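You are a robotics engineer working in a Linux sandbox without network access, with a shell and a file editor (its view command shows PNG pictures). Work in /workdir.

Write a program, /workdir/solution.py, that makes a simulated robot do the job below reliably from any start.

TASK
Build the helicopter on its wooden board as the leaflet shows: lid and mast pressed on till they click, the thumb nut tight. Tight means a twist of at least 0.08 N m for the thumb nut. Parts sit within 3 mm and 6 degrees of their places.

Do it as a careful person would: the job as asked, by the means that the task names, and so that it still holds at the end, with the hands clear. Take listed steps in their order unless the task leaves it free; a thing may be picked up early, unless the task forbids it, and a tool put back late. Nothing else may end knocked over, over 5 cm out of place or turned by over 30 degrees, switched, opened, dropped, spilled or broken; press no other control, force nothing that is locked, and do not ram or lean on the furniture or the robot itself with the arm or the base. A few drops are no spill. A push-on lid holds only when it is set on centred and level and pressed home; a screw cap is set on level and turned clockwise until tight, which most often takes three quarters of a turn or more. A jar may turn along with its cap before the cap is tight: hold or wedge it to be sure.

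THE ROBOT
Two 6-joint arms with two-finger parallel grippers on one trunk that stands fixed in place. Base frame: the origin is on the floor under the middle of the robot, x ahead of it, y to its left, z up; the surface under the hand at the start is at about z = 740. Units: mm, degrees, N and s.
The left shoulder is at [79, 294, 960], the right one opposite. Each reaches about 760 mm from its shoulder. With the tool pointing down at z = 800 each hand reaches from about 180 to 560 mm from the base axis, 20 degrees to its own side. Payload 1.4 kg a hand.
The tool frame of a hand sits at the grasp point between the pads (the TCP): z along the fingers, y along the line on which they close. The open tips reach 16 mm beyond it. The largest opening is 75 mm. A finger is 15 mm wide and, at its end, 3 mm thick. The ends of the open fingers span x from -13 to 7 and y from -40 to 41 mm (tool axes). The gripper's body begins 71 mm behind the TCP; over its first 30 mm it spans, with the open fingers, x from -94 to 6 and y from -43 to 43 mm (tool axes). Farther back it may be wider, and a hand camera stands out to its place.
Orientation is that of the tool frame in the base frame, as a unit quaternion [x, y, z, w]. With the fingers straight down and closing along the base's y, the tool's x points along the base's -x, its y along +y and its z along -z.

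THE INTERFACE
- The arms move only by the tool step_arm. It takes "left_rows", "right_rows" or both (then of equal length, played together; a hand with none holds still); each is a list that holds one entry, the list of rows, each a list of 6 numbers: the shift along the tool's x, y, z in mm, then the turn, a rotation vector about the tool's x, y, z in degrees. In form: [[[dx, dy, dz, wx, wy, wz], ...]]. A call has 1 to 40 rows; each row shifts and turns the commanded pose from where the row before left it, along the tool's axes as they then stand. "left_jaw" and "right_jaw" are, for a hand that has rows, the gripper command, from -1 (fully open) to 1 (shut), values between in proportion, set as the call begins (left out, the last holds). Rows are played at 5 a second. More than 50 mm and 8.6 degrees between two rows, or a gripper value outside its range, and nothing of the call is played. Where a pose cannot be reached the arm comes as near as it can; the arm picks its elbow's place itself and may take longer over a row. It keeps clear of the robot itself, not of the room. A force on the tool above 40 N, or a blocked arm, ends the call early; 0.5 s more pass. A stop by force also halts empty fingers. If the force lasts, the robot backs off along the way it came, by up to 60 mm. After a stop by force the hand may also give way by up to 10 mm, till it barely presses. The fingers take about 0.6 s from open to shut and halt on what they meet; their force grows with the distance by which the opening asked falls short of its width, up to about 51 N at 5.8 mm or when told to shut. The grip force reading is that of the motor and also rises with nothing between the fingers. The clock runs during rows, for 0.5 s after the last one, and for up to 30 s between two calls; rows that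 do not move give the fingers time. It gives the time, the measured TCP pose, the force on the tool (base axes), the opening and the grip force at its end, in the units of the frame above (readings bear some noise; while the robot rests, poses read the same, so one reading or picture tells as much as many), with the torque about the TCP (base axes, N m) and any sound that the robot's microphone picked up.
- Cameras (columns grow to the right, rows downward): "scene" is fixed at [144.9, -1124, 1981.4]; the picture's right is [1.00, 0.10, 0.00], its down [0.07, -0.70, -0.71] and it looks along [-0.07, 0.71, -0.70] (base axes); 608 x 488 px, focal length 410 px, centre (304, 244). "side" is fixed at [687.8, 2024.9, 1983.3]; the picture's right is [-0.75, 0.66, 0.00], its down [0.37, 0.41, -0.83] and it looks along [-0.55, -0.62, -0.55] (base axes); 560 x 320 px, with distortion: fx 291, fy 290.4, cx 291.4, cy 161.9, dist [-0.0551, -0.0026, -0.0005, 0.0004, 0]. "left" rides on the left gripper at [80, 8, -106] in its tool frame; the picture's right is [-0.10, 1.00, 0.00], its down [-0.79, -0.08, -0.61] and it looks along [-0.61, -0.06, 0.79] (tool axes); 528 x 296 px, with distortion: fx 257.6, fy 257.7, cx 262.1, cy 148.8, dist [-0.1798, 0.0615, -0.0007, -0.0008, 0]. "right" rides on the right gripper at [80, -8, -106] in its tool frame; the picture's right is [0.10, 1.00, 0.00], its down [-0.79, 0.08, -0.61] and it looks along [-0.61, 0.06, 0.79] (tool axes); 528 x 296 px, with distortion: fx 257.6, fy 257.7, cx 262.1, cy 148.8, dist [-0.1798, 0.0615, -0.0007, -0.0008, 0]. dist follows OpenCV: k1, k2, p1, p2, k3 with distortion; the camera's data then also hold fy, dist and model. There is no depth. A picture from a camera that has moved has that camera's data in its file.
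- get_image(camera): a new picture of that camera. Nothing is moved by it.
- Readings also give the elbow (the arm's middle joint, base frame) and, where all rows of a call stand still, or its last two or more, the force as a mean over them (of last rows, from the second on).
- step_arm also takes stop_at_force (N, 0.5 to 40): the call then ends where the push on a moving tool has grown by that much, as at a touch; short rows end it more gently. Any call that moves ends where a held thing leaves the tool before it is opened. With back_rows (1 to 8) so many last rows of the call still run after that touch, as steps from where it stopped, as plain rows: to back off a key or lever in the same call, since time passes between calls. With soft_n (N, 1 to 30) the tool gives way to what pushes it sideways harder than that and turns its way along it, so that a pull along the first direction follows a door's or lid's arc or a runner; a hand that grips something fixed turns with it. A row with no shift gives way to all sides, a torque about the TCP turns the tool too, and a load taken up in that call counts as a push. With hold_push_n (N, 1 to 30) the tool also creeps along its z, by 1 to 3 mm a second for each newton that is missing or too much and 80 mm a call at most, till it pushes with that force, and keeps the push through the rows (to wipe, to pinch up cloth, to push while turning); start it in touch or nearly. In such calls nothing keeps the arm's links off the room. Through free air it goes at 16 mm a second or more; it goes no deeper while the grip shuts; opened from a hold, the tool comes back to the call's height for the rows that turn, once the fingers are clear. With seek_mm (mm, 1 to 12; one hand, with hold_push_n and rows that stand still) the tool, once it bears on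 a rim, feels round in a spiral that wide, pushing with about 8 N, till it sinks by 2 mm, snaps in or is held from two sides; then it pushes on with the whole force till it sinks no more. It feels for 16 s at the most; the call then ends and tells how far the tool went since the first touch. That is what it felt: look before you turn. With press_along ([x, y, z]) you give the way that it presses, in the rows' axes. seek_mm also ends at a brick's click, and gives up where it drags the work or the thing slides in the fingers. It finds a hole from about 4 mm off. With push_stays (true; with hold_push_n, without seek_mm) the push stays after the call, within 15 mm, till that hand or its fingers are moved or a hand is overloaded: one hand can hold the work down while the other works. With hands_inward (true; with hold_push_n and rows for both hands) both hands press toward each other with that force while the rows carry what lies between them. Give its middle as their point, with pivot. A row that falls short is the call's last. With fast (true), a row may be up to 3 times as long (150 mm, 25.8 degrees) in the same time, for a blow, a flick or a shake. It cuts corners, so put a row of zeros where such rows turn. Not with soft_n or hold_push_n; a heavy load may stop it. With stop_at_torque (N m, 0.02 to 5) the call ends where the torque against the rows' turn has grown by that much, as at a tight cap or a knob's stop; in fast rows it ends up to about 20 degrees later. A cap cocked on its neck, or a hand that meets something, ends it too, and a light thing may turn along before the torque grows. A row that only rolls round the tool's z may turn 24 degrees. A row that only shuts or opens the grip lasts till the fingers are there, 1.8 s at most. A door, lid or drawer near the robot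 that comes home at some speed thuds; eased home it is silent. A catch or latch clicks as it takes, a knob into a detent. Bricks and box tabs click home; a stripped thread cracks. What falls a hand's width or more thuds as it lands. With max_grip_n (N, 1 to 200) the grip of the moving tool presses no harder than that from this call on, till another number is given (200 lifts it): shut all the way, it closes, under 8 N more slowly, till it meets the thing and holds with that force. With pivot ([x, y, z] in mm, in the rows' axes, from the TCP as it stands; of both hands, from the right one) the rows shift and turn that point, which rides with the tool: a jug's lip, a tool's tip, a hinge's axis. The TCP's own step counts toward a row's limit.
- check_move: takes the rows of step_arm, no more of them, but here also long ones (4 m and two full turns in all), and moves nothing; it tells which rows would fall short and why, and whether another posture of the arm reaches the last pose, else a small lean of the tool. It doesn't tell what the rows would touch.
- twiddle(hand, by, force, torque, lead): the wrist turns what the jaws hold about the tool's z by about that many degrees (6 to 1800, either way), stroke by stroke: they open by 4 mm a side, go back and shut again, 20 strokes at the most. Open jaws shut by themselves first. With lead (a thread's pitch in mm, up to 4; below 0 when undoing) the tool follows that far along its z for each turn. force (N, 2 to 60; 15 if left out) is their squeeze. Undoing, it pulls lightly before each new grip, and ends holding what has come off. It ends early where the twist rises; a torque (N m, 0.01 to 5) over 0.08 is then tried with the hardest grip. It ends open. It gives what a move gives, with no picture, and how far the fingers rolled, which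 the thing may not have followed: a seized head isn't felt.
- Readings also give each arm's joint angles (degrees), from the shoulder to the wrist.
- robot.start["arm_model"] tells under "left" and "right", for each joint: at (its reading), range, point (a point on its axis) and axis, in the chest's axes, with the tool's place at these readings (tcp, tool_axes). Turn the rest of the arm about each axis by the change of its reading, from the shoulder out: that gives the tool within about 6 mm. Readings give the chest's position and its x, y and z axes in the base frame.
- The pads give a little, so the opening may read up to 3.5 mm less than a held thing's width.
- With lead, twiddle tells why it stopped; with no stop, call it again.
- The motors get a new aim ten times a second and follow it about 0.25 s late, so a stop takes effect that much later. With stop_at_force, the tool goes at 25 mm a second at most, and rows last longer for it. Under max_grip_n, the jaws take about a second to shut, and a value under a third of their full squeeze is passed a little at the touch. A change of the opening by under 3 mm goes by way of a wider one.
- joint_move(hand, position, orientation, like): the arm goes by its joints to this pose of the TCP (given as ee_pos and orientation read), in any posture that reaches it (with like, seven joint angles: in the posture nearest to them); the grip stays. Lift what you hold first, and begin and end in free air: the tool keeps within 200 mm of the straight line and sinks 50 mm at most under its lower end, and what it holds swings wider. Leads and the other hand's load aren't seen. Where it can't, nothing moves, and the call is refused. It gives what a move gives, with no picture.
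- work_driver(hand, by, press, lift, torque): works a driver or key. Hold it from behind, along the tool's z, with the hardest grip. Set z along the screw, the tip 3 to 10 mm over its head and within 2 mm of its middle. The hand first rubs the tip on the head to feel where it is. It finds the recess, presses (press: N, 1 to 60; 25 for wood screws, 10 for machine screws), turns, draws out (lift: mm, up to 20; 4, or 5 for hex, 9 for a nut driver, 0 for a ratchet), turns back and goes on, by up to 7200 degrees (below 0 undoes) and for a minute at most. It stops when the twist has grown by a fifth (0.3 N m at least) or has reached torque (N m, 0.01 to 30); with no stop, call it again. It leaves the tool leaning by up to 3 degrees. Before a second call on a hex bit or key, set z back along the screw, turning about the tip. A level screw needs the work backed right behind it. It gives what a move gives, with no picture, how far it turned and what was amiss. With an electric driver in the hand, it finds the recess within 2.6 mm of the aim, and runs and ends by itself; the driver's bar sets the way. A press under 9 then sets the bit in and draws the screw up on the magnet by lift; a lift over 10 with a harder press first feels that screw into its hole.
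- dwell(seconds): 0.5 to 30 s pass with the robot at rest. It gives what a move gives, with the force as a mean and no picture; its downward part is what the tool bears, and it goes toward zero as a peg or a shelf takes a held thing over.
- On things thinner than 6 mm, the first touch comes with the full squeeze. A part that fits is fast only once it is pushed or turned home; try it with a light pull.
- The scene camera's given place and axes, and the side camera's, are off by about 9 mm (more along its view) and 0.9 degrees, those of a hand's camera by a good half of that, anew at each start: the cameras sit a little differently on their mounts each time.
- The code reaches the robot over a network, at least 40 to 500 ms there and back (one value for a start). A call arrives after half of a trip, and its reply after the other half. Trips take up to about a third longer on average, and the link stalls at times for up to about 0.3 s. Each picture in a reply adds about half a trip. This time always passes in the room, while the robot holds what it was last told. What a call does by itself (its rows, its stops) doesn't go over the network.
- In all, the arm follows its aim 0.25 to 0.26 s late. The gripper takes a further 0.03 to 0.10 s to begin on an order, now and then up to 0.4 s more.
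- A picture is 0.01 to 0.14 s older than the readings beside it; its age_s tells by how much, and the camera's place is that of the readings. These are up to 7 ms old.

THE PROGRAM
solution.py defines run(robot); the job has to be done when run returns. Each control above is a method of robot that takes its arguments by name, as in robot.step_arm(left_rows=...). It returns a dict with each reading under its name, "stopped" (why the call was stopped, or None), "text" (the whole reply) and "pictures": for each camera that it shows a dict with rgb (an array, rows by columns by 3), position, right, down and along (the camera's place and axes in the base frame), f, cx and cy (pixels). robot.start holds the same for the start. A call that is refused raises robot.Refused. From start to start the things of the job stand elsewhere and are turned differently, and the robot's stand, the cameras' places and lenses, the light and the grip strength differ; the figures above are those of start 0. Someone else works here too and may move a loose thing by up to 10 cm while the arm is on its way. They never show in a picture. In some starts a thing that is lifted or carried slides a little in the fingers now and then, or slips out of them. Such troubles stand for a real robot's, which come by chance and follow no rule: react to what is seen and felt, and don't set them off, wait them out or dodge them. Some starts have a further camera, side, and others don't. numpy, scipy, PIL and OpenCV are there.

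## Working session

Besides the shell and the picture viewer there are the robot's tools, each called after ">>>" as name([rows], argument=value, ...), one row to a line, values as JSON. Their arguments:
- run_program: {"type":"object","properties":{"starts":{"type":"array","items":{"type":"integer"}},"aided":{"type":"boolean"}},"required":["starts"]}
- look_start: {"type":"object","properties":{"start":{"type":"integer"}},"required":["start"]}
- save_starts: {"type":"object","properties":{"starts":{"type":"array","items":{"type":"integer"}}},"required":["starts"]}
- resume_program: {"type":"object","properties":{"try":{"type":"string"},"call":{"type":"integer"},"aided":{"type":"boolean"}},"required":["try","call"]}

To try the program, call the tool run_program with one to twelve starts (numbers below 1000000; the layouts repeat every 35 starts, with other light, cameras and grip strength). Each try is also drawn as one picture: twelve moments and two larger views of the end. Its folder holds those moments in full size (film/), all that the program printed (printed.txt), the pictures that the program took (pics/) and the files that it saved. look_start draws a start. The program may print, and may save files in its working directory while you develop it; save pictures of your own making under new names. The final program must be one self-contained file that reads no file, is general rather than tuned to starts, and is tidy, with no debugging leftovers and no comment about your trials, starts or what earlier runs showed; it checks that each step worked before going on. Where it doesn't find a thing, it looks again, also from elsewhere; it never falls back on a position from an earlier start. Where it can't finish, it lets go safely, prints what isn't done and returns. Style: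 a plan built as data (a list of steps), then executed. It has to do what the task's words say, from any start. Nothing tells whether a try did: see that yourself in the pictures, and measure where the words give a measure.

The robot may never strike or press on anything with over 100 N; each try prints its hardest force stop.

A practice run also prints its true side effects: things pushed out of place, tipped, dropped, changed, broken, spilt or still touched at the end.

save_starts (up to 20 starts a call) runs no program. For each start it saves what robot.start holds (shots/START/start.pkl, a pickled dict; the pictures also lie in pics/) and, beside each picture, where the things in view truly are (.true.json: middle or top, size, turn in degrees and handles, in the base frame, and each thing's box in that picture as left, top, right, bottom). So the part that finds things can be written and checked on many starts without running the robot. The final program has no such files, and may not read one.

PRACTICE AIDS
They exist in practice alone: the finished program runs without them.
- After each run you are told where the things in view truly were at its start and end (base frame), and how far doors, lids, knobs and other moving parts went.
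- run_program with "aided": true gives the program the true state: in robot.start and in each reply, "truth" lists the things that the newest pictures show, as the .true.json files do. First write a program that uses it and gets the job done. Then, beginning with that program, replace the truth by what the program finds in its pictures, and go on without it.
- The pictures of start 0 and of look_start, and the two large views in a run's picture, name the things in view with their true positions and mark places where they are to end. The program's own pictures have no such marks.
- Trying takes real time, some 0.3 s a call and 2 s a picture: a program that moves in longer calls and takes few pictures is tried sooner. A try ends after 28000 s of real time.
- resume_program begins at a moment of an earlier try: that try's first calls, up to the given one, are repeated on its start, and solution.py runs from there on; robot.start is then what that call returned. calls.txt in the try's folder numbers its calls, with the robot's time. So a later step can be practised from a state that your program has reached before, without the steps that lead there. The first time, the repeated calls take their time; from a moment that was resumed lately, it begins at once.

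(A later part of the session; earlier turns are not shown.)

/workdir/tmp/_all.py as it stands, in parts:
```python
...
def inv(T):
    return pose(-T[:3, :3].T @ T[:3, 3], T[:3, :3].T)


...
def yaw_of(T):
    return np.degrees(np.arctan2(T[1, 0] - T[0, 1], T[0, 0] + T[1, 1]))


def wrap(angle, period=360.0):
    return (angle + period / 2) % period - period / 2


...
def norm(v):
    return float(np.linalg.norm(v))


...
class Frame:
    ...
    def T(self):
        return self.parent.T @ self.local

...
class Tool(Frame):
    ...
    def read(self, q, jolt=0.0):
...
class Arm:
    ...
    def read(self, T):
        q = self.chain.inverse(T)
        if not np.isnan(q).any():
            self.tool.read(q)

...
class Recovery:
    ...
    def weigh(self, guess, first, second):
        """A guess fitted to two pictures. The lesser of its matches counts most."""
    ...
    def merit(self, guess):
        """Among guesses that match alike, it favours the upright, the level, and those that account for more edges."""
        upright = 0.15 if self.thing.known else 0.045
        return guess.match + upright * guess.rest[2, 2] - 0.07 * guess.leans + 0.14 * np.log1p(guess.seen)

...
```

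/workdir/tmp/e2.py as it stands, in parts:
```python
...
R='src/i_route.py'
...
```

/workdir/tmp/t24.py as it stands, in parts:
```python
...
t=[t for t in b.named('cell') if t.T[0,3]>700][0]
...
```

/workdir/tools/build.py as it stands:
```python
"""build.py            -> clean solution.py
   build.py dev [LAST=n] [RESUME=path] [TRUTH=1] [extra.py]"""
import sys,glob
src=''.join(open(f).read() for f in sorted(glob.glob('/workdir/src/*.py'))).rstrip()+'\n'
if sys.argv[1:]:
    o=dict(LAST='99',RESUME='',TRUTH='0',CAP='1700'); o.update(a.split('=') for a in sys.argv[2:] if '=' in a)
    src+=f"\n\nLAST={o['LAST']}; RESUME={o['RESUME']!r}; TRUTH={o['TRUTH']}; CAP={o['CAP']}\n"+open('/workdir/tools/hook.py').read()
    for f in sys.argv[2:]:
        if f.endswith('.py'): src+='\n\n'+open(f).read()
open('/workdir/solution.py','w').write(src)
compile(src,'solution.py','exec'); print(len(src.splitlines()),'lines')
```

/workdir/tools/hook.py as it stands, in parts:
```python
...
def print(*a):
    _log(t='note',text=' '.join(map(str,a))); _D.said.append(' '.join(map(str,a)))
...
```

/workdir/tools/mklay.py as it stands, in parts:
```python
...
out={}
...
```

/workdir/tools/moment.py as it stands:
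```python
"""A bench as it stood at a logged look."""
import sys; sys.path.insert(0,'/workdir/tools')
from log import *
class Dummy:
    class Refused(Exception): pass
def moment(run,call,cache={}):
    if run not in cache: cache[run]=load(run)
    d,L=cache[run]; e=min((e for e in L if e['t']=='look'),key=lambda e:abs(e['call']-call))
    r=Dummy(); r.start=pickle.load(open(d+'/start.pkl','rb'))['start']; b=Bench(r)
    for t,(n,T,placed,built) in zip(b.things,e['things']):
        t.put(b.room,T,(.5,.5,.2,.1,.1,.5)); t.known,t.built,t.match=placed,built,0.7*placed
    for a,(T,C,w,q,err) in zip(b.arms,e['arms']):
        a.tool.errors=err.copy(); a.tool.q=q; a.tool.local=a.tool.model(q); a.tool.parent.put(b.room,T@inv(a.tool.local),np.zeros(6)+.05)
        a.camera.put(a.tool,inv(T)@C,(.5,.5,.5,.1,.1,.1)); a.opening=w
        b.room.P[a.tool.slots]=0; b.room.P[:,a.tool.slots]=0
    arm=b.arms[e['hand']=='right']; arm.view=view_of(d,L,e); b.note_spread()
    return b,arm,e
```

```bash
cd /workdir && export OMP_NUM_THREADS=1 OPENBLAS_NUM_THREADS=1; cat tmp/t99.py; timeout 250 python tmp/t101.py 2>&1 | grep -v '^[-0-9.]* \[' | cut -c1-200 | tail -24; tail -5 tmp/dry14.txt
```

```text
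# true-positive test: upright parts, pairs of logged pictures from different sides
import sys; sys.path.insert(0,'/workdir/tools')
from moment import *
import dev
names=sys.argv[1].split(',')
for s in map(int,sys.argv[2:]):
    run=f'024_start{s}'; d,L=load(run); looks={e['n']:e for e in L if e['t']=='look'}
    for name in names:
        i=INVENTORY.index(name); first=next(iter(looks.values()))
        fits=[e for e in L if e['t']=='fit' and e['i']==i and e['ok'] and e['n'] in looks and 215<norm(e['rel'][:3,3])<420 and abs(looks[e['n']]['things'][i][1][2,3]-740)<1.5]
        fits=[e for e in fits if e['seen']>0.6*max(f['seen']*norm(f['rel'][:3,3]) for f in fits)/norm(e['rel'][:3,3])]
        ray=lambda e:unit(looks[e['n']]['things'][i][1][:3,3]-looks[e['n']]['arms'][e['hand']=='right'][1][:3,3])
        pairs=[(a,c) for a,c in itertools.combinations(fits,2) if max(ray(a)[2],ray(c)[2])<-.5 and norm(looks[a['n']]['things'][i][1][:3,3]-looks[c['n']]['things'][i][1][:3,3])<6]
        if not pairs: continue
        a,c=min(pairs,key=lambda p:abs(ray(p[0])@ray(p[1])-.75)); S=[]
        for e in (a,c):
            b,arm,_=moment(run,e['call']); t=b.things[i]; T0=t.T.copy(); t.known=False; t.match=0
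            R=Recovery(b,t); sc=R.scan(arm); S.append((sc,R.guesses(sc,T0[:2,3],40)))
        G=S[0][1][:6]+S[1][1][:6]; G+=[g._replace(leans=True) for g in G if g.rest[2,2]<.9]
        W=[R.weigh(g,S[0][0],S[1][0]) for g in G]
        f=lambda sel:max([g.match for g in W if sel(g)],default=0)
        good=lambda g:g.rest[2,2]>.9 and norm(g.T[:2,3]-T0[:2,3])<10 and abs(wrap(yaw_of(inv(T0)@g.T),t.kind.period or .01))<(50 if name=='mast' else 10)
        v=[f(good),f(lambda g:g.rest[2,2]>.9 and not good(g)),f(lambda g:abs(g.rest[2,2])<.9 and not g.leans),f(lambda g:abs(g.rest[2,2])<.9 and g.leans),f(lambda g:g.rest[2,2]<-.9 and not g.leans),f(lambda g:g.rest[2,2]<-.9 and g.leans)]
        print(s,name,f'{np.degrees(np.arccos(ray(a)@ray(c))):.0f}deg','true {:.2f} wrong {:.2f} lying {:.2f} L{:.2f} over {:.2f} L{:.2f}'.format(*v),'BAD' if v[0]<.39 or v[0]+.03<max(v[1]+.03,v[2],v[3]-.07,v[4]-.03,v[5]-.1) else '',flush=True)
145 229 ['0.53 up0.0/1 [465.  15. 760.] 97', '0.43 up0.7/0 [460.  30. 760.] 151', '0.38 up0.7/0 [375.  90. 740.] -24', '0.30 up0.0/1 [470.  20. 760.] 127']
145 231 ['0.37 up0.0/1 [445.  50. 740.] -48']
   0.69 1.44 n352 up0.0/1L [479.  13. 760.] yaw 96 t10
148 52 ['0.58 up0.0/0 [226. -91. 740.] 22', '0.56 up0.0/0 [226. -91. 740.] -158', '0.43 up-1.0/0 [ 193. -106.  740.] -147', '0.43 up-1.0/0 [ 193. -106.  740.] 33']
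148 54 ['0.73 up0.0/0 [229. -88. 740.] 23', '0.73 up0.0/0 [229. -88. 740.] 22', '0.63 up0.0/1 [235. -82. 740.] 112', '0.63 up0.0/1 [235. -82. 740.] 109']
   0.59 1.46 n492 up0.0/0 [229. -88. 740.] yaw -159 t0
   0.63 1.45 n360 up0.0/0 [229. -88. 740.] yaw 21 t0
   0.62 1.44 n360 up0.0/0 [230. -88. 740.] yaw 21 t0
   0.63 1.38 n360 up0.0/0L [229. -88. 740.] yaw 21 t2
   0.55 1.37 n359 up0.0/1 [233. -82. 740.] yaw 109 t0
143 52 ['0.61 up0.0/1 [496. 127. 740.] 102', '0.56 up0.0/1 [496. 127. 740.] 98', '0.47 up-1.0/0 [502. 121. 740.] -85', '0.46 up0.0/0 [484. 127. 740.] 15']
143 54 ['0.67 up0.0/1 [499. 127. 740.] -82', '0.67 up0.0/1 [499. 124. 740.] -78', '0.66 up0.0/1 [499. 127. 740.] 98', '0.66 up0.0/1 [499. 124. 740.] 102']
   0.62 1.41 n283 up0.0/1 [499. 127. 740.] yaw 101 t0
   0.64 1.36 n283 up0.0/1L [499. 127. 741.] yaw 101 t2
   0.44 1.31 n478 up0.0/1 [498. 127. 740.] yaw -80 t0
   0.44 1.31 n479 up0.0/1 [498. 127. 740.] yaw -79 t0
   0.44 1.24 n478 up0.0/1L [498. 127. 741.] yaw -79 t0
```

```bash
cd /workdir && export OMP_NUM_THREADS=1 OPENBLAS_NUM_THREADS=1; python - <<'E'
s=open('tmp/t99.py').read()
a=s.index("        G=S[0][1][:6]")
s=s[:a]+'''        out=[]
        G=S[0][1][:8]+S[1][1][:8]; G+=[g._replace(leans=True) for g in G]
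        W=[R.weigh(g,S[0][0],S[1][0]) for g in G]
        good=lambda g:g.rest[2,2]>.9 and norm(g.T[:2,3]-T0[:2,3])<10 and abs(wrap(yaw_of(inv(T0)@g.T),t.kind.period or .01))<(50 if name=='mast' else 10)
        for known in (True,False):
            t.known=known; V=[g for g in W if not(known and g.leans and g.rest[2,2]>.9)]
            best=max(V,key=R.merit); f=lambda sel:max([R.merit(g) for g in V if sel(g)],default=0)
            out.append(f"{best.match:.2f} {f(good):.2f}/{f(lambda g:not good(g)):.2f} "+('' if good(best) and best.match>.39+.07*best.leans else f'BAD up{best.rest[2,2]:.1f}')+('L' if best.leans else ''))
        print(s,name,out,flush=True)
'''
open('tmp/t102.py','w').write(s)
E
timeout 280 python tmp/t102.py "fuselage,lid,cell,mast,spacer,nut,panel,red rotor" 140 143 146 151 155 2>&1 | tail -50; tail -5 tmp/dry14.txt
```

```text
140 mast ['0.50 1.49/1.01 ', '0.50 1.39/0.90 ']
140 spacer ['0.74 1.61/1.18 ', '0.74 1.51/1.18 ']
140 nut ['0.60 1.47/0.95 ', '0.60 1.37/0.95 ']
140 panel ['0.76 1.85/0.00 ', '0.76 1.74/0.00 ']
140 red rotor ['0.60 1.62/0.00 ', '0.60 1.52/0.00 ']
143 fuselage ['0.58 1.64/1.37 ', '0.58 1.54/1.35 ']
143 lid ['0.64 1.71/1.10 ', '0.64 1.61/1.20 ']
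143 mast ['0.64 1.69/1.04 ', '0.64 1.59/0.94 ']
143 spacer ['0.72 1.56/1.04 ', '0.72 1.46/1.04 ']
143 nut ['0.64 1.50/0.71 ', '0.64 1.40/0.71 ']
143 panel ['0.70 1.79/0.00 ', '0.70 1.68/0.00 ']
146 lid ['0.60 1.66/1.43 ', '0.60 1.55/1.33 ']
146 cell ['0.74 1.67/1.41 ', '0.74 1.56/1.31 ']
146 mast ['0.58 1.61/0.99 ', '0.58 1.50/0.91 ']
146 spacer ['0.79 1.63/1.04 ', '0.79 1.53/1.04 ']
146 nut ['0.60 1.48/0.00 ', '0.60 1.37/0.00 ']
146 panel ['0.79 1.86/0.00 ', '0.79 1.76/0.00 ']
146 red rotor ['0.60 1.66/0.00 ', '0.60 1.55/0.00 ']
151 fuselage ['0.60 1.66/1.42 ', '0.60 1.56/1.42 ']
151 lid ['0.60 1.66/1.41 ', '0.60 1.56/1.31 ']
151 mast ['0.53 1.56/1.00 ', '0.53 1.45/0.92 ']
151 spacer ['0.77 1.65/0.88 ', '0.77 1.55/0.78 ']
151 nut ['0.55 1.44/0.73 ', '0.55 1.33/0.73 ']
151 panel ['0.79 1.85/0.00 ', '0.79 1.75/0.00 ']
151 red rotor ['0.61 1.67/0.00 ', '0.61 1.56/0.00 ']
155 fuselage ['0.60 1.64/1.39 ', '0.60 1.54/1.28 ']
155 cell ['0.76 1.66/1.19 ', '0.76 1.55/1.19 ']
155 mast ['0.63 1.67/1.00 ', '0.63 1.56/0.92 ']
155 spacer ['0.71 1.56/0.00 ', '0.71 1.45/0.00 ']
155 nut ['0.66 1.51/0.78 ', '0.66 1.40/0.68 ']
155 panel ['0.75 1.84/1.09 ', '0.75 1.73/0.98 ']

#14 board [365. -70.] |  |  |  |  |  | fuse L0.0t8 | cell R5.1t40d12 | cell L1.4t12d12 | lid R0.2t0 | leg L2.3t8d3@92 | leg L9.3t60@47>relay | leg L2.0t20d6@92 | leg L4.1t0d6@92 | mast R0.3t20 | red  R2.2t20d3@11 | spac R1.8t16d3[11s] | blue R1.5t16@10 | spac R1.8t16d3[24s] | pane R0.2t20 | nut R2.7t12 | screw r lean 18 span 112 calls 351 rows 2475 pics 204 cpu 100
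```

```bash
cd /workdir && python tools/build.py && rm -rf old/src_026 && cp -r src old/src_026 && cp solution.py old/solution_026.py && grep -n "open(\|pickle\|truth\|import " solution.py | head -20; python -c "import solution; print('ok')"
```

```text
2513 lines
1:import collections
2:import contextlib
3:import copy
4:import functools
5:import itertools
7:import cv2
8:import numpy as np
9:from scipy.sparse.csgraph import dijkstra
10:from scipy.spatial import ConvexHull
11:from scipy.spatial.transform import Rotation
ok
```

>>> run_program(starts=[197,198,200,201,203,204,205,206,207,208,209,179], aided=false)

```text
start 197: the program ran to its end; ended at 1691 s after 832 calls; force stops 0; side effects: none; picture: runs/026_start197/film.png
truly, at the start (base frame, mm): fuselage middle [382.0, 92.0, 762.0], turned -125.0 degrees; flight cell middle [446.0, 78.0, 765.0], turned -6.0 degrees; flight cell middle [275.0, -88.0, 765.0], turned -176.0 degrees; landing leg middle [571.0, 168.0, 789.0], turned 173.0 degrees; landing leg middle [566.0, 131.0, 789.0], turned 173.0 degrees; landing leg middle [562.0, 93.0, 789.0], turned 173.0 degrees; landing leg middle [557.0, 55.0, 789.0], turned 173.0 degrees; red rotor middle [604.0, -440.0, 748.0], turned -98.0 degrees; mast spacer middle [342.0, -437.0, 748.0], turned 0.0 degrees; blue rotor middle [530.0, -416.0, 748.0], turned -89.0 degrees; mast spacer middle [300.0, -268.0, 748.0], turned -63.0 degrees; solar panel middle [420.0, -367.0, 748.0], turned 10.0 degrees; fuselage lid middle [434.0, 333.0, 757.0], turned 117.0 degrees; rotor mast middle [420.0, -540.0, 802.0], turned -38.0 degrees; thumb nut middle [285.0, -492.0, 747.0], turned -47.0 degrees; build board middle [465.0, -120.0, 765.0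], turned -90.0 degrees
truly, at the end (base frame, mm): fuselage middle [465.0, -120.0, 804.0], turned -89.0 degrees; flight cell middle [464.0, -108.0, 811.0], turned -89.0 degrees; flight cell middle [465.0, -131.0, 811.0], turned 91.0 degrees; landing leg middle [417.0, -166.0, 809.0], turned -136.0 degrees; landing leg middle [418.0, -72.0, 809.0], turned 133.0 degrees; landing leg middle [512.0, -167.0, 809.0], turned -46.0 degrees; landing leg middle [513.0, -73.0, 809.0], turned 43.0 degrees; red rotor middle [465.0, -120.0, 882.0], turned -74.0 degrees; mast spacer middle [465.0, -120.0, 898.0], turned -14.0 degrees; blue rotor middle [465.0, -120.0, 914.0], turned -145.0 degrees; mast spacer middle [465.0, -120.0, 930.0], turned -108.0 degrees; solar panel middle [465.0, -120.0, 946.0], turned 3.0 degrees; fuselage lid middle [465.0, -120.0, 837.0], turned 91.0 degrees; rotor mast middle [465.0, -120.0, 904.0], turned -1.0 degrees; thumb nut middle [465.0, -120.0, 962.0], turned 44.0 degrees; build board middle [465.0, -120.0, 765.0], turned -90.0 degrees
Trouble: the spacer is not where it was.
The helicopter is built.

start 198: the program ran to its end; ended at 1663 s after 915 calls; force stops 0; side effects: none; picture: runs/026_start198/film.png
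truly, at the start (base frame, mm): fuselage middle [550.0, 343.0, 762.0], turned -15.0 degrees; flight cell middle [378.0, 247.0, 765.0], turned 174.0 degrees; flight cell middle [480.0, 265.0, 765.0], turned -172.0 degrees; landing leg middle [503.0, 200.0, 789.0], turned -175.0 degrees; landing leg middle [506.0, 163.0, 789.0], turned -175.0 degrees; landing leg middle [510.0, 125.0, 789.0], turned -175.0 degrees; landing leg middle [513.0, 87.0, 789.0], turned -175.0 degrees; red rotor middle [623.0, -164.0, 748.0], turned -89.0 degrees; mast spacer middle [301.0, 85.0, 748.0], turned -55.0 degrees; blue rotor middle [538.0, -391.0, 748.0], turned -94.0 degrees; mast spacer middle [470.0, -383.0, 748.0], turned 33.0 degrees; solar panel middle [419.0, -485.0, 748.0], turned -156.0 degrees; fuselage lid middle [382.0, 150.0, 757.0], turned -155.0 degrees; rotor mast middle [281.0, -418.0, 802.0], turned -35.0 degrees; thumb nut middle [663.0, -389.0, 747.0], turned 57.0 degrees; leg holder middle [557.0, 148.0, 787.0], turned -85.0 degrees
truly, at the end (base frame, mm): fuselage middle [465.0, -70.0, 804.0], turned -90.0 degrees; flight cell middle [465.0, -81.0, 811.0], turned 89.0 degrees; flight cell middle [465.0, -58.0, 811.0], turned 90.0 degrees; landing leg middle [512.0, -117.0, 809.0], turned -44.0 degrees; landing leg middle [419.0, -22.0, 809.0], turned 134.0 degrees; landing leg middle [417.0, -117.0, 809.0], turned -136.0 degrees; red rotor middle [465.0, -70.0, 882.0], turned -79.0 degrees; mast spacer middle [465.0, -70.0, 898.0], turned -86.0 degrees; blue rotor middle [465.0, -70.0, 914.0], turned -146.0 degrees; solar panel middle [465.0, -70.0, 946.0], turned -91.0 degrees; fuselage lid middle [465.0, -70.0, 837.0], turned -90.0 degrees; rotor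 mast middle [465.0, -70.0, 904.0], turned -178.0 degrees; thumb nut middle [465.0, -70.0, 962.0], turned 119.0 degrees
Trouble: the right arm is held back by 28 mm.
Trouble: the mast has slipped out of the jaws.
The mast does not show in its place, but on the table.
Trouble: the mast does not sit in its place.
The helicopter is built.

start 200: the program ran to its end; ended at 1699 s after 817 calls; force stops 0; side effects: none; picture: runs/026_start200/film.png
truly, at the start (base frame, mm): fuselage middle [381.0, 142.0, 762.0], turned 2.0 degrees; flight cell middle [443.0, 473.0, 765.0], turned 21.0 degrees; flight cell middle [308.0, 301.0, 765.0], turned -107.0 degrees; landing leg middle [486.0, 331.0, 789.0], turned 150.0 degrees; landing leg middle [467.0, 298.0, 789.0], turned 150.0 degrees; landing leg middle [447.0, 265.0, 789.0], turned 150.0 degrees; landing leg middle [428.0, 233.0, 789.0], turned 150.0 degrees; red rotor middle [537.0, -384.0, 748.0], turned 91.0 degrees; mast spacer middle [201.0, 97.0, 748.0], turned 22.0 degrees; blue rotor middle [479.0, -354.0, 748.0], turned -88.0 degrees; mast spacer middle [293.0, -185.0, 748.0], turned 57.0 degrees; solar panel middle [342.0, -370.0, 748.0], turned 47.0 degrees; fuselage lid middle [323.0, 410.0, 757.0], turned -61.0 degrees; rotor mast middle [378.0, -210.0, 802.0], turned -99.0 degrees; thumb nut middle [269.0, -113.0, 747.0], turned -24.0 degrees; build board middle [415.0, -20.0, 765.0], turned -90.0 degrees
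truly, at the end (base frame, mm): fuselage middle [415.0, -20.0, 804.0], turned -90.0 degrees; landing leg middle [463.0, 26.0, 809.0], turned 44.0 degrees; landing leg middle [462.0, -68.0, 809.0], turned -46.0 degrees; landing leg middle [369.0, 28.0, 809.0], turned 134.0 degrees; landing leg middle [367.0, -66.0, 809.0], turned -137.0 degrees; red rotor middle [416.0, -20.0, 882.0], turned 102.0 degrees; blue rotor middle [415.0, -20.0, 914.0], turned -146.0 degrees; mast spacer middle [415.0, -20.0, 898.0], turned -4.0 degrees; solar panel middle [415.0, -20.0, 946.0], turned 89.0 degrees; fuselage lid middle [415.0, -20.0, 837.0], turned -91.0 degrees; rotor mast middle [415.0, -20.0, 904.0], turned -3.0 degrees; thumb nut middle [415.0, -20.0, 962.0], turned -98.0 degrees; leg holder middle [504.0, 256.0, 787.0], turned -122.0 degrees
The helicopter is built.

start 201: the program ran to its end; ended at 1652 s after 813 calls; force stops 0; side effects: none; picture: runs/026_start201/film.png
truly, at the start (base frame, mm): fuselage middle [315.0, 345.0, 762.0], turned -40.0 degrees; flight cell middle [450.0, 346.0, 765.0], turned -49.0 degrees; flight cell middle [497.0, 187.0, 765.0], turned 14.0 degrees; landing leg middle [551.0, 351.0, 789.0], turned -172.0 degrees; landing leg middle [556.0, 313.0, 789.0], turned -172.0 degrees; landing leg middle [561.0, 276.0, 789.0], turned -172.0 degrees; landing leg middle [566.0, 238.0, 789.0], turned -172.0 degrees; red rotor middle [611.0, -262.0, 748.0], turned 89.0 degrees; mast spacer middle [385.0, -147.0, 748.0], turned -62.0 degrees; blue rotor middle [529.0, -308.0, 748.0], turned -94.0 degrees; mast spacer middle [417.0, -269.0, 748.0], turned 157.0 degrees; solar panel middle [354.0, -369.0,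 748.0], turned 161.0 degrees; fuselage lid middle [373.0, 206.0, 757.0], turned 70.0 degrees; rotor mast middle [258.0, 4.0, 802.0], turned -44.0 degrees; thumb nut middle [453.0, -129.0, 747.0], turned 109.0 degrees; leg holder middle [607.0, 301.0, 787.0], turned -82.0 degrees
truly, at the end (base frame, mm): fuselage middle [465.0, 30.0, 804.0], turned -90.0 degrees; flight cell middle [465.0, 19.0, 811.0], turned 90.0 degrees; landing leg middle [513.0, 77.0, 809.0], turned 44.0 degrees; landing leg middle [512.0, -18.0, 809.0], turned -46.0 degrees; landing leg middle [419.0, 78.0, 809.0], turned 134.0 degrees; landing leg middle [418.0, -17.0, 809.0], turned -135.0 degrees; red rotor middle [465.0, 30.0, 882.0], turned 105.0 degrees; mast spacer middle [465.0, 30.0, 898.0], turned -30.0 degrees; blue rotor middle [465.0, 30.0, 914.0], turned -144.0 degrees; solar panel middle [465.0, 30.0, 946.0], turned -180.0 degrees; fuselage lid middle [465.0, 30.0, 837.0], turned 90.0 degrees; rotor mast middle [465.0, 30.0, 904.0], turned -89.0 degrees; thumb nut middle [465.0, 30.0, 962.0], turned 125.0 degrees; leg holder middle [609.0, 302.0, 787.0], turned -83.0 degrees
The helicopter is built.

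start 203: the program ran to its end; ended at 1637 s after 829 calls; force stops 0; side effects: none; picture: runs/026_start203/film.png
truly, at the start (base frame, mm): fuselage middle [352.0, 54.0, 762.0], turned 33.0 degrees; flight cell middle [403.0, 223.0, 765.0], turned -156.0 degrees; flight cell middle [261.0, -299.0, 765.0], turned 43.0 degrees; landing leg middle [471.0, 163.0, 789.0], turned -159.0 degrees; landing leg middle [485.0, 128.0, 789.0], turned -159.0 degrees; landing leg middle [498.0, 92.0, 789.0], turned -159.0 degrees; landing leg middle [512.0, 57.0, 789.0], turned -159.0 degrees; red rotor middle [518.0, -487.0, 748.0], turned -87.0 degrees; mast spacer middle [253.0, -481.0, 748.0], turned -101.0 degrees; blue rotor middle [429.0, -513.0, 748.0], turned -91.0 degrees; mast spacer middle [613.0, -508.0, 748.0], turned -39.0 degrees; solar panel middle [336.0, -627.0, 748.0], turned -94.0 degrees; fuselage lid middle [273.0, 147.0, 757.0], turned -76.0 degrees; rotor mast middle [351.0, -436.0, 802.0], turned 9.0 degrees; thumb nut middle [244.0, -369.0, 747.0], turned 101.0 degrees; build board middle [415.0, -170.0, 765.0], turned -90.0 degrees
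truly, at the end (base frame, mm): fuselage middle [415.0, -170.0, 804.0], turned 91.0 degrees; flight cell middle [415.0, -182.0, 811.0], turned 91.0 degrees; flight cell middle [415.0, -158.0, 811.0], turned 91.0 degrees; landing leg middle [368.0, -217.0, 809.0], turned -136.0 degrees; landing leg middle [368.0, -122.0, 809.0], turned 134.0 degrees; landing leg middle [462.0, -217.0, 809.0], turned -46.0 degrees; landing leg middle [463.0, -123.0, 809.0], turned 44.0 degrees; red rotor middle [416.0, -170.0, 882.0], turned 107.0 degrees; mast spacer middle [415.0, -170.0, 898.0], turned 18.0 degrees; blue rotor middle [416.0, -170.0, 914.0], turned -144.0 degrees; solar panel middle [416.0, -170.0, 946.0], turned 1.0 degrees; fuselage lid middle [415.0, -170.0, 837.0], turned -89.0 degrees; rotor mast middle [415.0, -170.0, 904.0], turned 90.0 degrees; thumb nut middle [415.0, -170.0, 962.0], turned 42.0 degrees; build board middle [415.0, -170.0, 765.0], turned -90.0 degrees
Trouble: the right arm was stopped: row 8 (row 8: the arm would meet the other arm; short by 6.0 mm and 0.0 degrees).
Trouble: the right arm was stopped: row 1 (row 1: the arm would meet the other arm; short by 34.0 mm and 1.0 degrees).
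Trouble: the right arm was stopped: row 37 (row 37: the arm would meet the other arm; short by 15.0 mm and 3.0 degrees).
The helicopter is built.

start 204: the program ran to its end; ended at 1629 s after 878 calls; force stops 0; side effects: none; picture: runs/026_start204/film.png
truly, at the start (base frame, mm): fuselage middle [348.0, -54.0, 762.0], turned 171.0 degrees; flight cell middle [388.0, 346.0, 765.0], turned -176.0 degrees; flight cell middle [415.0, 268.0, 765.0], turned -85.0 degrees; landing leg middle [577.0, 396.0, 789.0], turned 165.0 degrees; landing leg middle [567.0, 359.0, 789.0], turned 165.0 degrees; landing leg middle [557.0, 322.0, 789.0], turned 165.0 degrees; landing leg middle [548.0, 286.0, 789.0], turned 165.0 degrees; red rotor middle [646.0, -260.0, 748.0], turned -92.0 degrees; mast spacer middle [325.0, 41.0, 748.0], turned -176.0 degrees; blue rotor middle [568.0, -313.0, 748.0], turned -87.0 degrees; mast spacer middle [336.0, -153.0, 748.0], turned -177.0 degrees; solar panel middle [465.0, -382.0, 748.0], turned 8.0 degrees; fuselage lid middle [455.0, 191.0, 757.0], turned -175.0 degrees; rotor mast middle [417.0, -141.0, 802.0], turned -67.0 degrees; thumb nut middle [296.0, -250.0, 747.0], turned 42.0 degrees; build board middle [515.0, 30.0, 765.0], turned -90.0 degrees
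truly, at the end (base frame, mm): fuselage middle [515.0, 30.0, 804.0], turned 90.0 degrees; flight cell middle [516.0, 42.0, 811.0], turned 90.0 degrees; flight cell middle [515.0, 19.0, 811.0], turned -90.0 degrees; landing leg middle [562.0, -18.0, 809.0], turned -46.0 degrees; red rotor middle [515.0, 30.0, 882.0], turned -77.0 degrees; mast spacer middle [516.0, 30.0, 898.0], turned -86.0 degrees; blue rotor middle [515.0, 30.0, 914.0], turned -145.0 degrees; solar panel middle [515.0, 30.0, 946.0], turned -1.0 degrees; fuselage lid middle [515.0, 30.0, 837.0], turned -90.0 degrees; rotor mast middle [515.0, 30.0, 904.0], turned -90.0 degrees; thumb nut middle [515.0, 30.0, 962.0], turned 102.0 degrees; leg holder middle [610.0, 328.0, 787.0], turned -109.0 degrees
Trouble: the right arm cannot reach.
Trouble: the leg did not come off its peg.
The red rotor was held up 92.5 mm above its place.
The helicopter is built.

start 205: the program ran to its end; ended at 1607 s after 878 calls; force stops 0; side effects: none; picture: runs/026_start205/film.png
truly, at the start (base frame, mm): fuselage middle [309.0, 337.0, 762.0], turned 78.0 degrees; flight cell middle [394.0, 293.0, 765.0], turned 57.0 degrees; flight cell middle [392.0, 164.0, 765.0], turned -6.0 degrees; landing leg middle [556.0, 300.0, 789.0], turned 163.0 degrees; landing leg middle [545.0, 263.0, 789.0], turned 163.0 degrees; landing leg middle [534.0, 227.0, 789.0], turned 163.0 degrees; landing leg middle [524.0, 191.0, 789.0], turned 163.0 degrees; red rotor middle [619.0, -316.0, 748.0], turned -79.0 degrees; mast spacer middle [321.0, -332.0, 748.0], turned -162.0 degrees; blue rotor middle [500.0, -328.0, 748.0], turned -75.0 degrees; mast spacer middle [384.0, -230.0, 748.0], turned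 96.0 degrees; solar panel middle [359.0, -473.0, 748.0], turned 153.0 degrees; fuselage lid middle [311.0, 229.0, 757.0], turned 35.0 degrees; rotor mast middle [297.0, 85.0, 802.0], turned -93.0 degrees; thumb nut middle [634.0, -64.0, 747.0], turned 119.0 degrees; leg holder middle [587.0, 231.0, 787.0], turned -107.0 degrees
truly, at the end (base frame, mm): fuselage middle [465.0, -20.0, 804.0], turned -89.0 degrees; flight cell middle [465.0, -8.0, 811.0], turned -89.0 degrees; flight cell middle [465.0, -32.0, 811.0], turned 91.0 degrees; landing leg middle [512.0, 28.0, 809.0], turned 44.0 degrees; landing leg middle [512.0, -67.0, 809.0], turned -46.0 degrees; landing leg middle [418.0, 28.0, 809.0], turned 134.0 degrees; landing leg middle [418.0, -67.0, 809.0], turned -136.0 degrees; red rotor middle [465.0, -20.0, 882.0], turned -76.0 degrees; blue rotor middle [465.0, -19.0, 914.0], turned -145.0 degrees; mast spacer middle [465.0, -19.0, 898.0], turned -158.0 degrees; solar panel middle [465.0, -19.0, 946.0], turned -179.0 degrees; fuselage lid middle [465.0, -20.0, 837.0], turned -89.0 degrees; rotor mast middle [465.0, -20.0, 904.0], turned -179.0 degrees; thumb nut middle [465.0, -20.0, 962.0], turned 135.0 degrees; leg holder middle [589.0, 231.0, 787.0], turned -108.0 degrees
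The nut was held up 2.4 mm above its place.
The helicopter is built.

start 206: the program ran to its end; ended at 1707 s after 844 calls; force stops 0; side effects: none; picture: runs/026_start206/film.png
truly, at the start (base frame, mm): fuselage middle [470.0, 462.0, 762.0], turned -129.0 degrees; flight cell middle [302.0, 302.0, 765.0], turned 126.0 degrees; flight cell middle [326.0, 237.0, 765.0], turned -50.0 degrees; landing leg middle [484.0, 328.0, 789.0], turned 165.0 degrees; landing leg middle [474.0, 291.0, 789.0], turned 165.0 degrees; landing leg middle [465.0, 254.0, 789.0], turned 165.0 degrees; landing leg middle [455.0, 217.0, 789.0], turned 165.0 degrees; red rotor middle [530.0, -361.0, 748.0], turned -93.0 degrees; mast spacer middle [595.0, -214.0, 748.0], turned -60.0 degrees; blue rotor middle [446.0, -362.0, 748.0], turned -96.0 degrees; mast spacer middle [406.0, -166.0, 748.0], turned 140.0 degrees; solar panel middle [315.0, -322.0, 748.0], turned -9.0 degrees; fuselage lid middle [282.0, 409.0, 757.0], turned -49.0 degrees; rotor mast middle [253.0, -99.0, 802.0], turned -164.0 degrees; thumb nut middle [323.0, -164.0, 747.0], turned -6.0 degrees; leg holder middle [517.0, 260.0, 787.0], turned -105.0 degrees
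truly, at the end (base frame, mm): fuselage middle [415.0, -20.0, 804.0], turned 89.0 degrees; flight cell middle [414.0, -31.0, 811.0], turned 89.0 degrees; landing leg middle [368.0, 28.0, 809.0], turned 134.0 degrees; landing leg middle [462.0, 27.0, 809.0], turned 44.0 degrees; red rotor middle [415.0, -19.0, 882.0], turned -79.0 degrees; blue rotor middle [415.0, -20.0, 914.0], turned -146.0 degrees; mast spacer middle [415.0, -20.0, 898.0], turned -152.0 degrees; solar panel middle [415.0, -20.0, 946.0], turned 89.0 degrees; fuselage lid middle [415.0, -20.0, 837.0], turned -91.0 degrees; rotor mast middle [415.0, -20.0, 904.0], turned 178.0 degrees; thumb nut middle [415.0, -20.0, 962.0], turned -21.0 degrees; leg holder middle [519.0, 261.0, 787.0], turned -105.0 degrees
Trouble: the fuselage is not where it was.
The fuselage has slid in the jaws.
The spacer was held up 73.6 mm above its place.
The spacer was held up 74.0 mm above its place.
The helicopter is built.

start 207: the program ran to its end; ended at 2536 s after 1573 calls; force stops 0; side effects: none; picture: runs/026_start207/film.png
truly, at the start (base frame, mm): fuselage middle [395.0, 160.0, 762.0], turned 35.0 degrees; flight cell middle [309.0, 121.0, 765.0], turned -68.0 degrees; flight cell middle [457.0, 344.0, 765.0], turned -129.0 degrees; landing leg middle [540.0, 279.0, 789.0], turned 178.0 degrees; landing leg middle [538.0, 241.0, 789.0], turned 178.0 degrees; landing leg middle [537.0, 203.0, 789.0], turned 178.0 degrees; landing leg middle [536.0, 165.0, 789.0], turned 178.0 degrees; red rotor middle [634.0, -320.0, 748.0], turned -90.0 degrees; mast spacer middle [469.0, -205.0, 748.0], turned 94.0 degrees; blue rotor middle [449.0, -500.0, 748.0], turned -164.0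 degrees; mast spacer middle [322.0, -113.0, 748.0], turned -168.0 degrees; solar panel middle [460.0, -307.0, 748.0], turned -157.0 degrees; fuselage lid middle [396.0, 270.0, 757.0], turned 133.0 degrees; rotor mast middle [342.0, -20.0, 802.0], turned 29.0 degrees; thumb nut middle [572.0, -212.0, 747.0], turned -23.0 degrees; leg holder middle [587.0, 220.0, 787.0], turned -92.0 degrees
truly, at the end (base frame, mm): fuselage middle [515.0, -19.0, 804.0], turned 91.0 degrees; landing leg middle [468.0, -66.0, 809.0], turned -136.0 degrees; landing leg middle [469.0, 28.0, 809.0], turned 134.0 degrees; landing leg middle [563.0, 28.0, 809.0], turned 44.0 degrees; red rotor middle [516.0, -19.0, 882.0], turned -76.0 degrees; mast spacer middle [516.0, -19.0, 898.0], turned 81.0 degrees; blue rotor middle [516.0, -19.0, 914.0], turned -144.0 degrees; solar panel middle [516.0, -19.0, 946.0], turned -180.0 degrees; fuselage lid middle [516.0, -19.0, 837.0], turned 91.0 degrees; rotor mast middle [516.0, -19.0, 904.0], turned 5.0 degrees; thumb nut middle [516.0, -19.0, 962.0], turned -79.0 degrees; leg holder middle [564.0, 200.0, 787.0], turned -81.0 degrees
The leg was held up 11.9 mm above its place.
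Trouble: the right arm cannot reach.
The red rotor was held up 57.4 mm above its place.
The red rotor was held up 73.3 mm above its place.
The red rotor was held up 73.8 mm above its place.
The red rotor was held up 75.0 mm above its place.
The red rotor was held up 75.5 mm above its place.
Trouble: the red rotor does not go in.
The red rotor was held up 75.5 mm above its place.
The red rotor was held up 74.7 mm above its place.
The red rotor was held up 74.7 mm above its place.
The red rotor was held up 75.8 mm above its place.
The red rotor was held up 75.2 mm above its place.
Trouble: the red rotor does not go in.
The red rotor was held up 76.7 mm above its place.
The red rotor was held up 75.1 mm above its place.
The red rotor was held up 73.1 mm above its place.
The red rotor was held up 74.4 mm above its place.
The red rotor was held up 74.4 mm above its place.
Trouble: the red rotor does not go in.
The red rotor was held up 74.9 mm above its place.
The red rotor was held up 74.8 mm above its place.
The red rotor was held up 93.1 mm above its place.
The red rotor was held up 74.5 mm above its place.
The red rotor was held up 75.2 mm above its place.
Trouble: the red rotor does not go in.
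The red rotor was held up 74.0 mm above its place.
The red rotor was held up 73.1 mm above its place.
The red rotor was held up 73.9 mm above its place.
The red rotor was held up 74.2 mm above its place.
The red rotor was held up 73.8 mm above its place.
Trouble: the red rotor does not go in.
The red rotor was held up 74.0 mm above its place.
The red rotor was held up 73.6 mm above its place.
The red rotor was held up 72.1 mm above its place.
The red rotor was held up 72.7 mm above its place.
The red rotor was held up 72.9 mm above its place.
Trouble: the red rotor does not go in.
The helicopter is built.

start 208: the program ran to its end; ended at 1503 s after 837 calls; force stops 0; side effects: none; picture: runs/026_start208/film.png
truly, at the start (base frame, mm): fuselage middle [306.0, 53.0, 762.0], turned 57.0 degrees; flight cell middle [591.0, -23.0, 765.0], turned 72.0 degrees; flight cell middle [380.0, 1.0, 765.0], turned 121.0 degrees; landing leg middle [454.0, 128.0, 789.0], turned -173.0 degrees; landing leg middle [459.0, 91.0, 789.0], turned -173.0 degrees; landing leg middle [464.0, 53.0, 789.0], turned -173.0 degrees; landing leg middle [469.0, 15.0, 789.0], turned -173.0 degrees; red rotor middle [429.0, -447.0, 748.0], turned -98.0 degrees; mast spacer middle [281.0, -299.0, 748.0], turned 147.0 degrees; blue rotor middle [525.0, -451.0, 748.0], turned -99.0 degrees; mast spacer middle [351.0, -454.0, 748.0], turned 131.0 degrees; solar panel middle [304.0, -577.0, 748.0], turned 60.0 degrees; fuselage lid middle [526.0, 263.0, 757.0], turned -107.0 degrees; rotor mast middle [292.0, -186.0, 802.0], turned -102.0 degrees; thumb nut middle [325.0, -361.0, 747.0], turned 42.0 degrees; leg holder middle [510.0, 78.0, 787.0], turned -83.0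 degrees
truly, at the end (base frame, mm): fuselage middle [465.0, -170.0, 804.0], turned 91.0 degrees; flight cell middle [465.0, -158.0, 811.0], turned 90.0 degrees; flight cell middle [465.0, -181.0, 811.0], turned 90.0 degrees; landing leg middle [513.0, -123.0, 809.0], turned 44.0 degrees; landing leg middle [512.0, -218.0, 809.0], turned -46.0 degrees; landing leg middle [419.0, -122.0, 809.0], turned 134.0 degrees; landing leg middle [418.0, -217.0, 809.0], turned -136.0 degrees; red rotor middle [465.0, -170.0, 882.0], turned 106.0 degrees; mast spacer middle [465.0, -170.0, 898.0], turned -93.0 degrees; blue rotor middle [465.0, -170.0, 914.0], turned -145.0 degrees; solar panel middle [465.0, -170.0, 946.0], turned 91.0 degrees; fuselage lid middle [465.0, -170.0, 837.0], turned -89.0 degrees; rotor mast middle [465.0, -170.0, 904.0], turned 0.0 degrees; thumb nut middle [465.0, -170.0, 962.0], turned 89.0 degrees; build board middle [465.0, -170.0, 765.0], turned -90.0 degrees
Trouble: the panel is not where it was.
The helicopter is built.

start 209: the program ran to its end; ended at 1624 s after 879 calls; force stops 0; side effects: none; picture: runs/026_start209/film.png
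truly, at the start (base frame, mm): fuselage middle [291.0, 228.0, 762.0], turned 145.0 degrees; flight cell middle [310.0, 378.0, 765.0], turned 67.0 degrees; flight cell middle [385.0, 197.0, 765.0], turned 142.0 degrees; landing leg middle [502.0, 331.0, 789.0], turned -177.0 degrees; landing leg middle [504.0, 293.0, 789.0], turned -177.0 degrees; landing leg middle [505.0, 256.0, 789.0], turned -177.0 degrees; landing leg middle [507.0, 218.0, 789.0], turned -177.0 degrees; red rotor middle [521.0, -347.0, 748.0], turned -88.0 degrees; mast spacer middle [337.0, -373.0, 748.0], turned -61.0 degrees; blue rotor middle [460.0, -315.0, 748.0], turned -90.0 degrees; solar panel middle [360.0, -467.0, 748.0], turned -33.0 degrees; fuselage lid middle [516.0, 433.0, 757.0], turned -101.0 degrees; rotor mast middle [282.0, -251.0, 802.0], turned -53.0 degrees; thumb nut middle [582.0, -221.0, 747.0], turned -165.0 degrees; leg holder middle [554.0, 277.0, 787.0], turned -87.0 degrees; build board middle [415.0, -20.0, 765.0], turned -90.0 degrees
truly, at the end (base frame, mm): fuselage middle [415.0, -20.0, 804.0], turned 91.0 degrees; flight cell middle [415.0, -32.0, 811.0], turned 91.0 degrees; landing leg middle [462.0, 28.0, 809.0], turned 46.0 degrees; landing leg middle [368.0, 27.0, 809.0], turned 135.0 degrees; landing leg middle [369.0, -68.0, 809.0], turned -135.0 degrees; red rotor middle [416.0, -20.0, 882.0], turned -75.0 degrees; blue rotor middle [416.0, -20.0, 914.0], turned -145.0 degrees; mast spacer middle [416.0, -20.0, 898.0], turned 15.0 degrees; solar panel middle [415.0, -20.0, 946.0], turned 0.0 degrees; fuselage lid middle [415.0, -20.0, 837.0], turned 91.0 degrees; rotor mast middle [415.0, -20.0, 904.0], turned -90.0 degrees; thumb nut middle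 [415.0, -20.0, 962.0], turned -135.0 degrees; leg holder middle [558.0, 279.0, 787.0], turned -88.0 degrees
The mast was held up 10.0 mm above its place.
The helicopter is built.

start 179: the program ran to its end; ended at 1870 s after 925 calls; force stops 0; side effects: none; picture: runs/026_start179/film.png
truly, at the start (base frame, mm): fuselage middle [380.0, 156.0, 762.0], turned -62.0 degrees; flight cell middle [377.0, 378.0, 765.0], turned 75.0 degrees; flight cell middle [620.0, 169.0, 765.0], turned 67.0 degrees; landing leg middle [488.0, 334.0, 789.0], turned -180.0 degrees; landing leg middle [488.0, 296.0, 789.0], turned -180.0 degrees; landing leg middle [488.0, 258.0, 789.0], turned -180.0 degrees; landing leg middle [489.0, 220.0, 789.0], turned -180.0 degrees; red rotor middle [636.0, -412.0, 748.0], turned -93.0 degrees; mast spacer middle [450.0, 127.0, 748.0], turned -48.0 degrees; blue rotor middle [533.0, -346.0, 748.0], turned -108.0 degrees; mast spacer middle [400.0, -340.0, 748.0], turned 179.0 degrees; solar panel middle [405.0, -503.0, 748.0], turned 8.0 degrees; fuselage lid middle [348.0, 287.0, 757.0], turned -132.0 degrees; rotor mast middle [405.0, -211.0, 802.0], turned 82.0 degrees; thumb nut middle [703.0, -21.0, 747.0], turned 24.0 degrees
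truly, at the end (base frame, mm): fuselage middle [515.0, -20.0, 804.0], turned -90.0 degrees; flight cell middle [515.0, -32.0, 811.0], turned -90.0 degrees; landing leg middle [467.0, -67.0, 809.0], turned -136.0 degrees; landing leg middle [469.0, 28.0, 809.0], turned 134.0 degrees; landing leg middle [562.0, -68.0, 809.0], turned -46.0 degrees; red rotor middle [515.0, -20.0, 882.0], turned -78.0 degrees; mast spacer middle [515.0, -20.0, 898.0], turned -40.0 degrees; blue rotor middle [515.0, -20.0, 914.0], turned -146.0 degrees; solar panel middle [514.0, -20.0, 946.0], turned -3.0 degrees; fuselage lid middle [515.0, -20.0, 837.0], turned 90.0 degrees; rotor mast middle [515.0, -20.0, 904.0], turned 90.0 degrees; thumb nut middle [515.0, -20.0, 962.0], turned 3.0 degrees; leg holder middle [540.0, 277.0, 787.0], turned -88.0 degrees
The helicopter is built.
```

```bash
cd /workdir && cmp solution.py old/solution_026.py && echo same && ls runs/026_start207 runs/026_start207/film | head -40 && cat runs/026_start198/printed.txt && tail -3 runs/026_start207/calls.txt | cut -c1-400
```

```text
same
runs/026_start207:
calls.txt
film
film.png
pics
printed.txt
solution.py

runs/026_start207/film:
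00_0s.png
01_85s.png
02_168s.png
03_266s.png
04_415s.png
05_649s.png
06_887s.png
07_1214s.png
08_1494s.png
09_1847s.png
10_2157s.png
11_2536s.png
Trouble: the right arm is held back by 28 mm.
Trouble: the mast has slipped out of the jaws.
The mast does not show in its place, but on the table.
Trouble: the mast does not sit in its place.
The helicopter is built.
1571 2528.4 s step_arm
1572 2530.9 s step_arm
1573 2535.9 s step_arm
```

View /workdir/runs/026_start207/film.png

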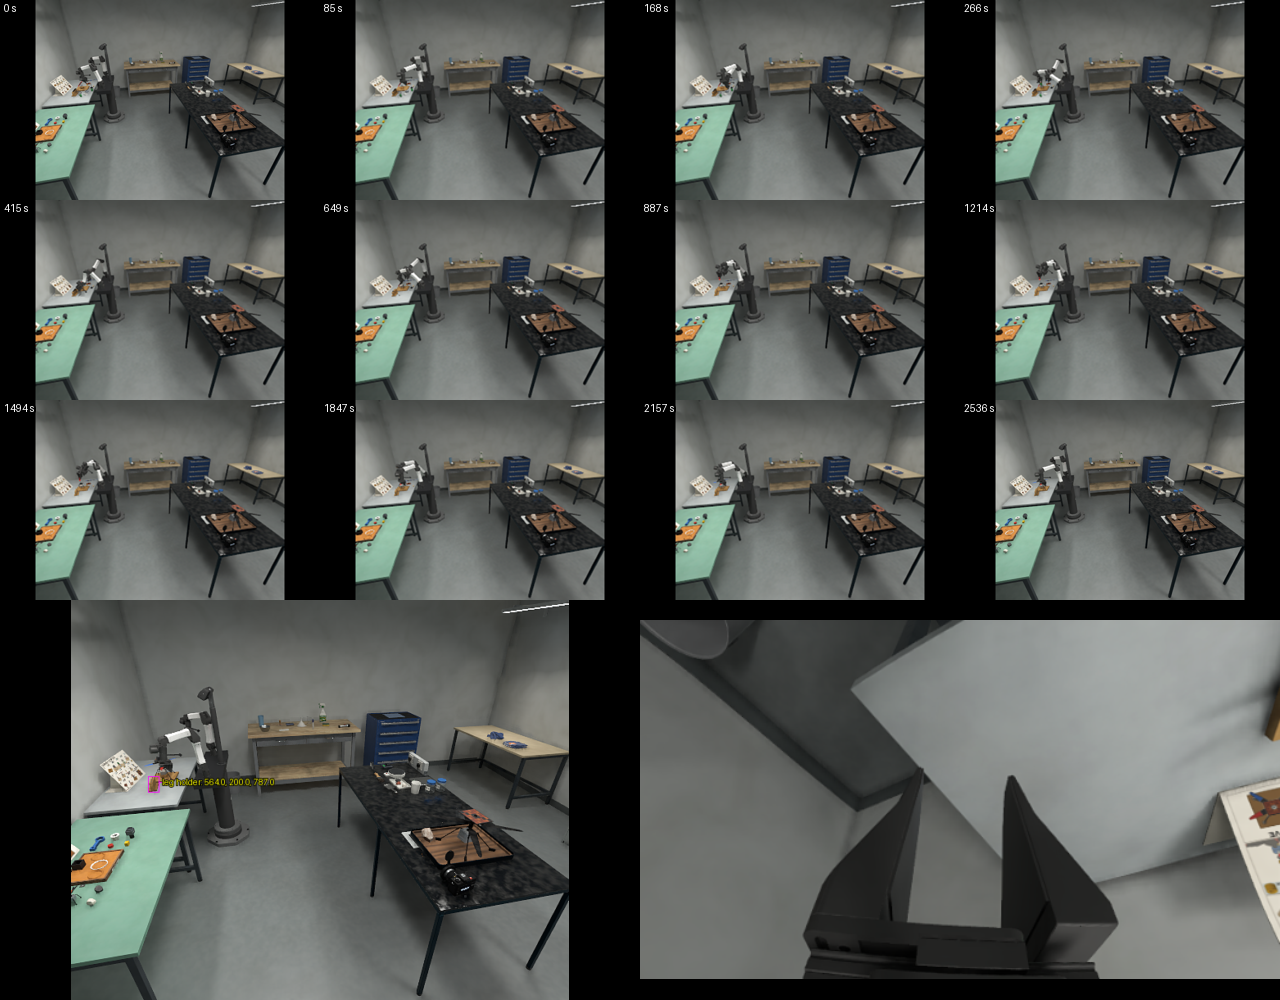

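```bash
cd /workdir && ls runs/026_start207/pics | tail -6; python - <<'E'
import glob,json,os,numpy as np
from PIL import Image,ImageDraw
B={197:(465,-120),198:(465,-70),200:(415,-20),201:(465,30),203:(415,-170),204:(515,30),205:(465,-20),206:(415,-20),207:(515,-19),208:(465,-170),209:(415,-20),179:(515,-20)}
f=sorted(glob.glob('runs/026_start207/pics/*.json'))[-1:]
print(f, open(f[0]).read()[:400] if f else '')
for s in B: print(s,len(glob.glob(f'runs/026_start{s}/pics/*.png'))+len(glob.glob(f'runs/026_start{s}/pics/*.jpg')),end='; ')
E
grep -v "step_arm$\|get_image$" runs/026_start207/calls.txt | tail -20 | cut -c1-200
```

```text
984_left.json
984_left.png
998_right.json
998_right.png
999_left.json
999_left.png
['runs/026_start207/pics/999_left.json'] {"position": [266.8, 47.1, 1077.3], "right": [0.2631, 0.9624, -0.0668], "down": [0.1806, 0.0189, 0.9834], "along": [0.9477, -0.2708, -0.1688], "f": 257.6, "cx": 262.1, "cy": 148.8, "fy": 257.7, "dist": [-0.1798, 0.0615, -0.0007, -0.0008, 0], "model": "radial", "age_s": 0.017}
197 272; 198 287; 200 272; 201 257; 203 262; 204 281; 205 272; 206 274; 207 408; 208 266; 209 275; 179 291; 
```

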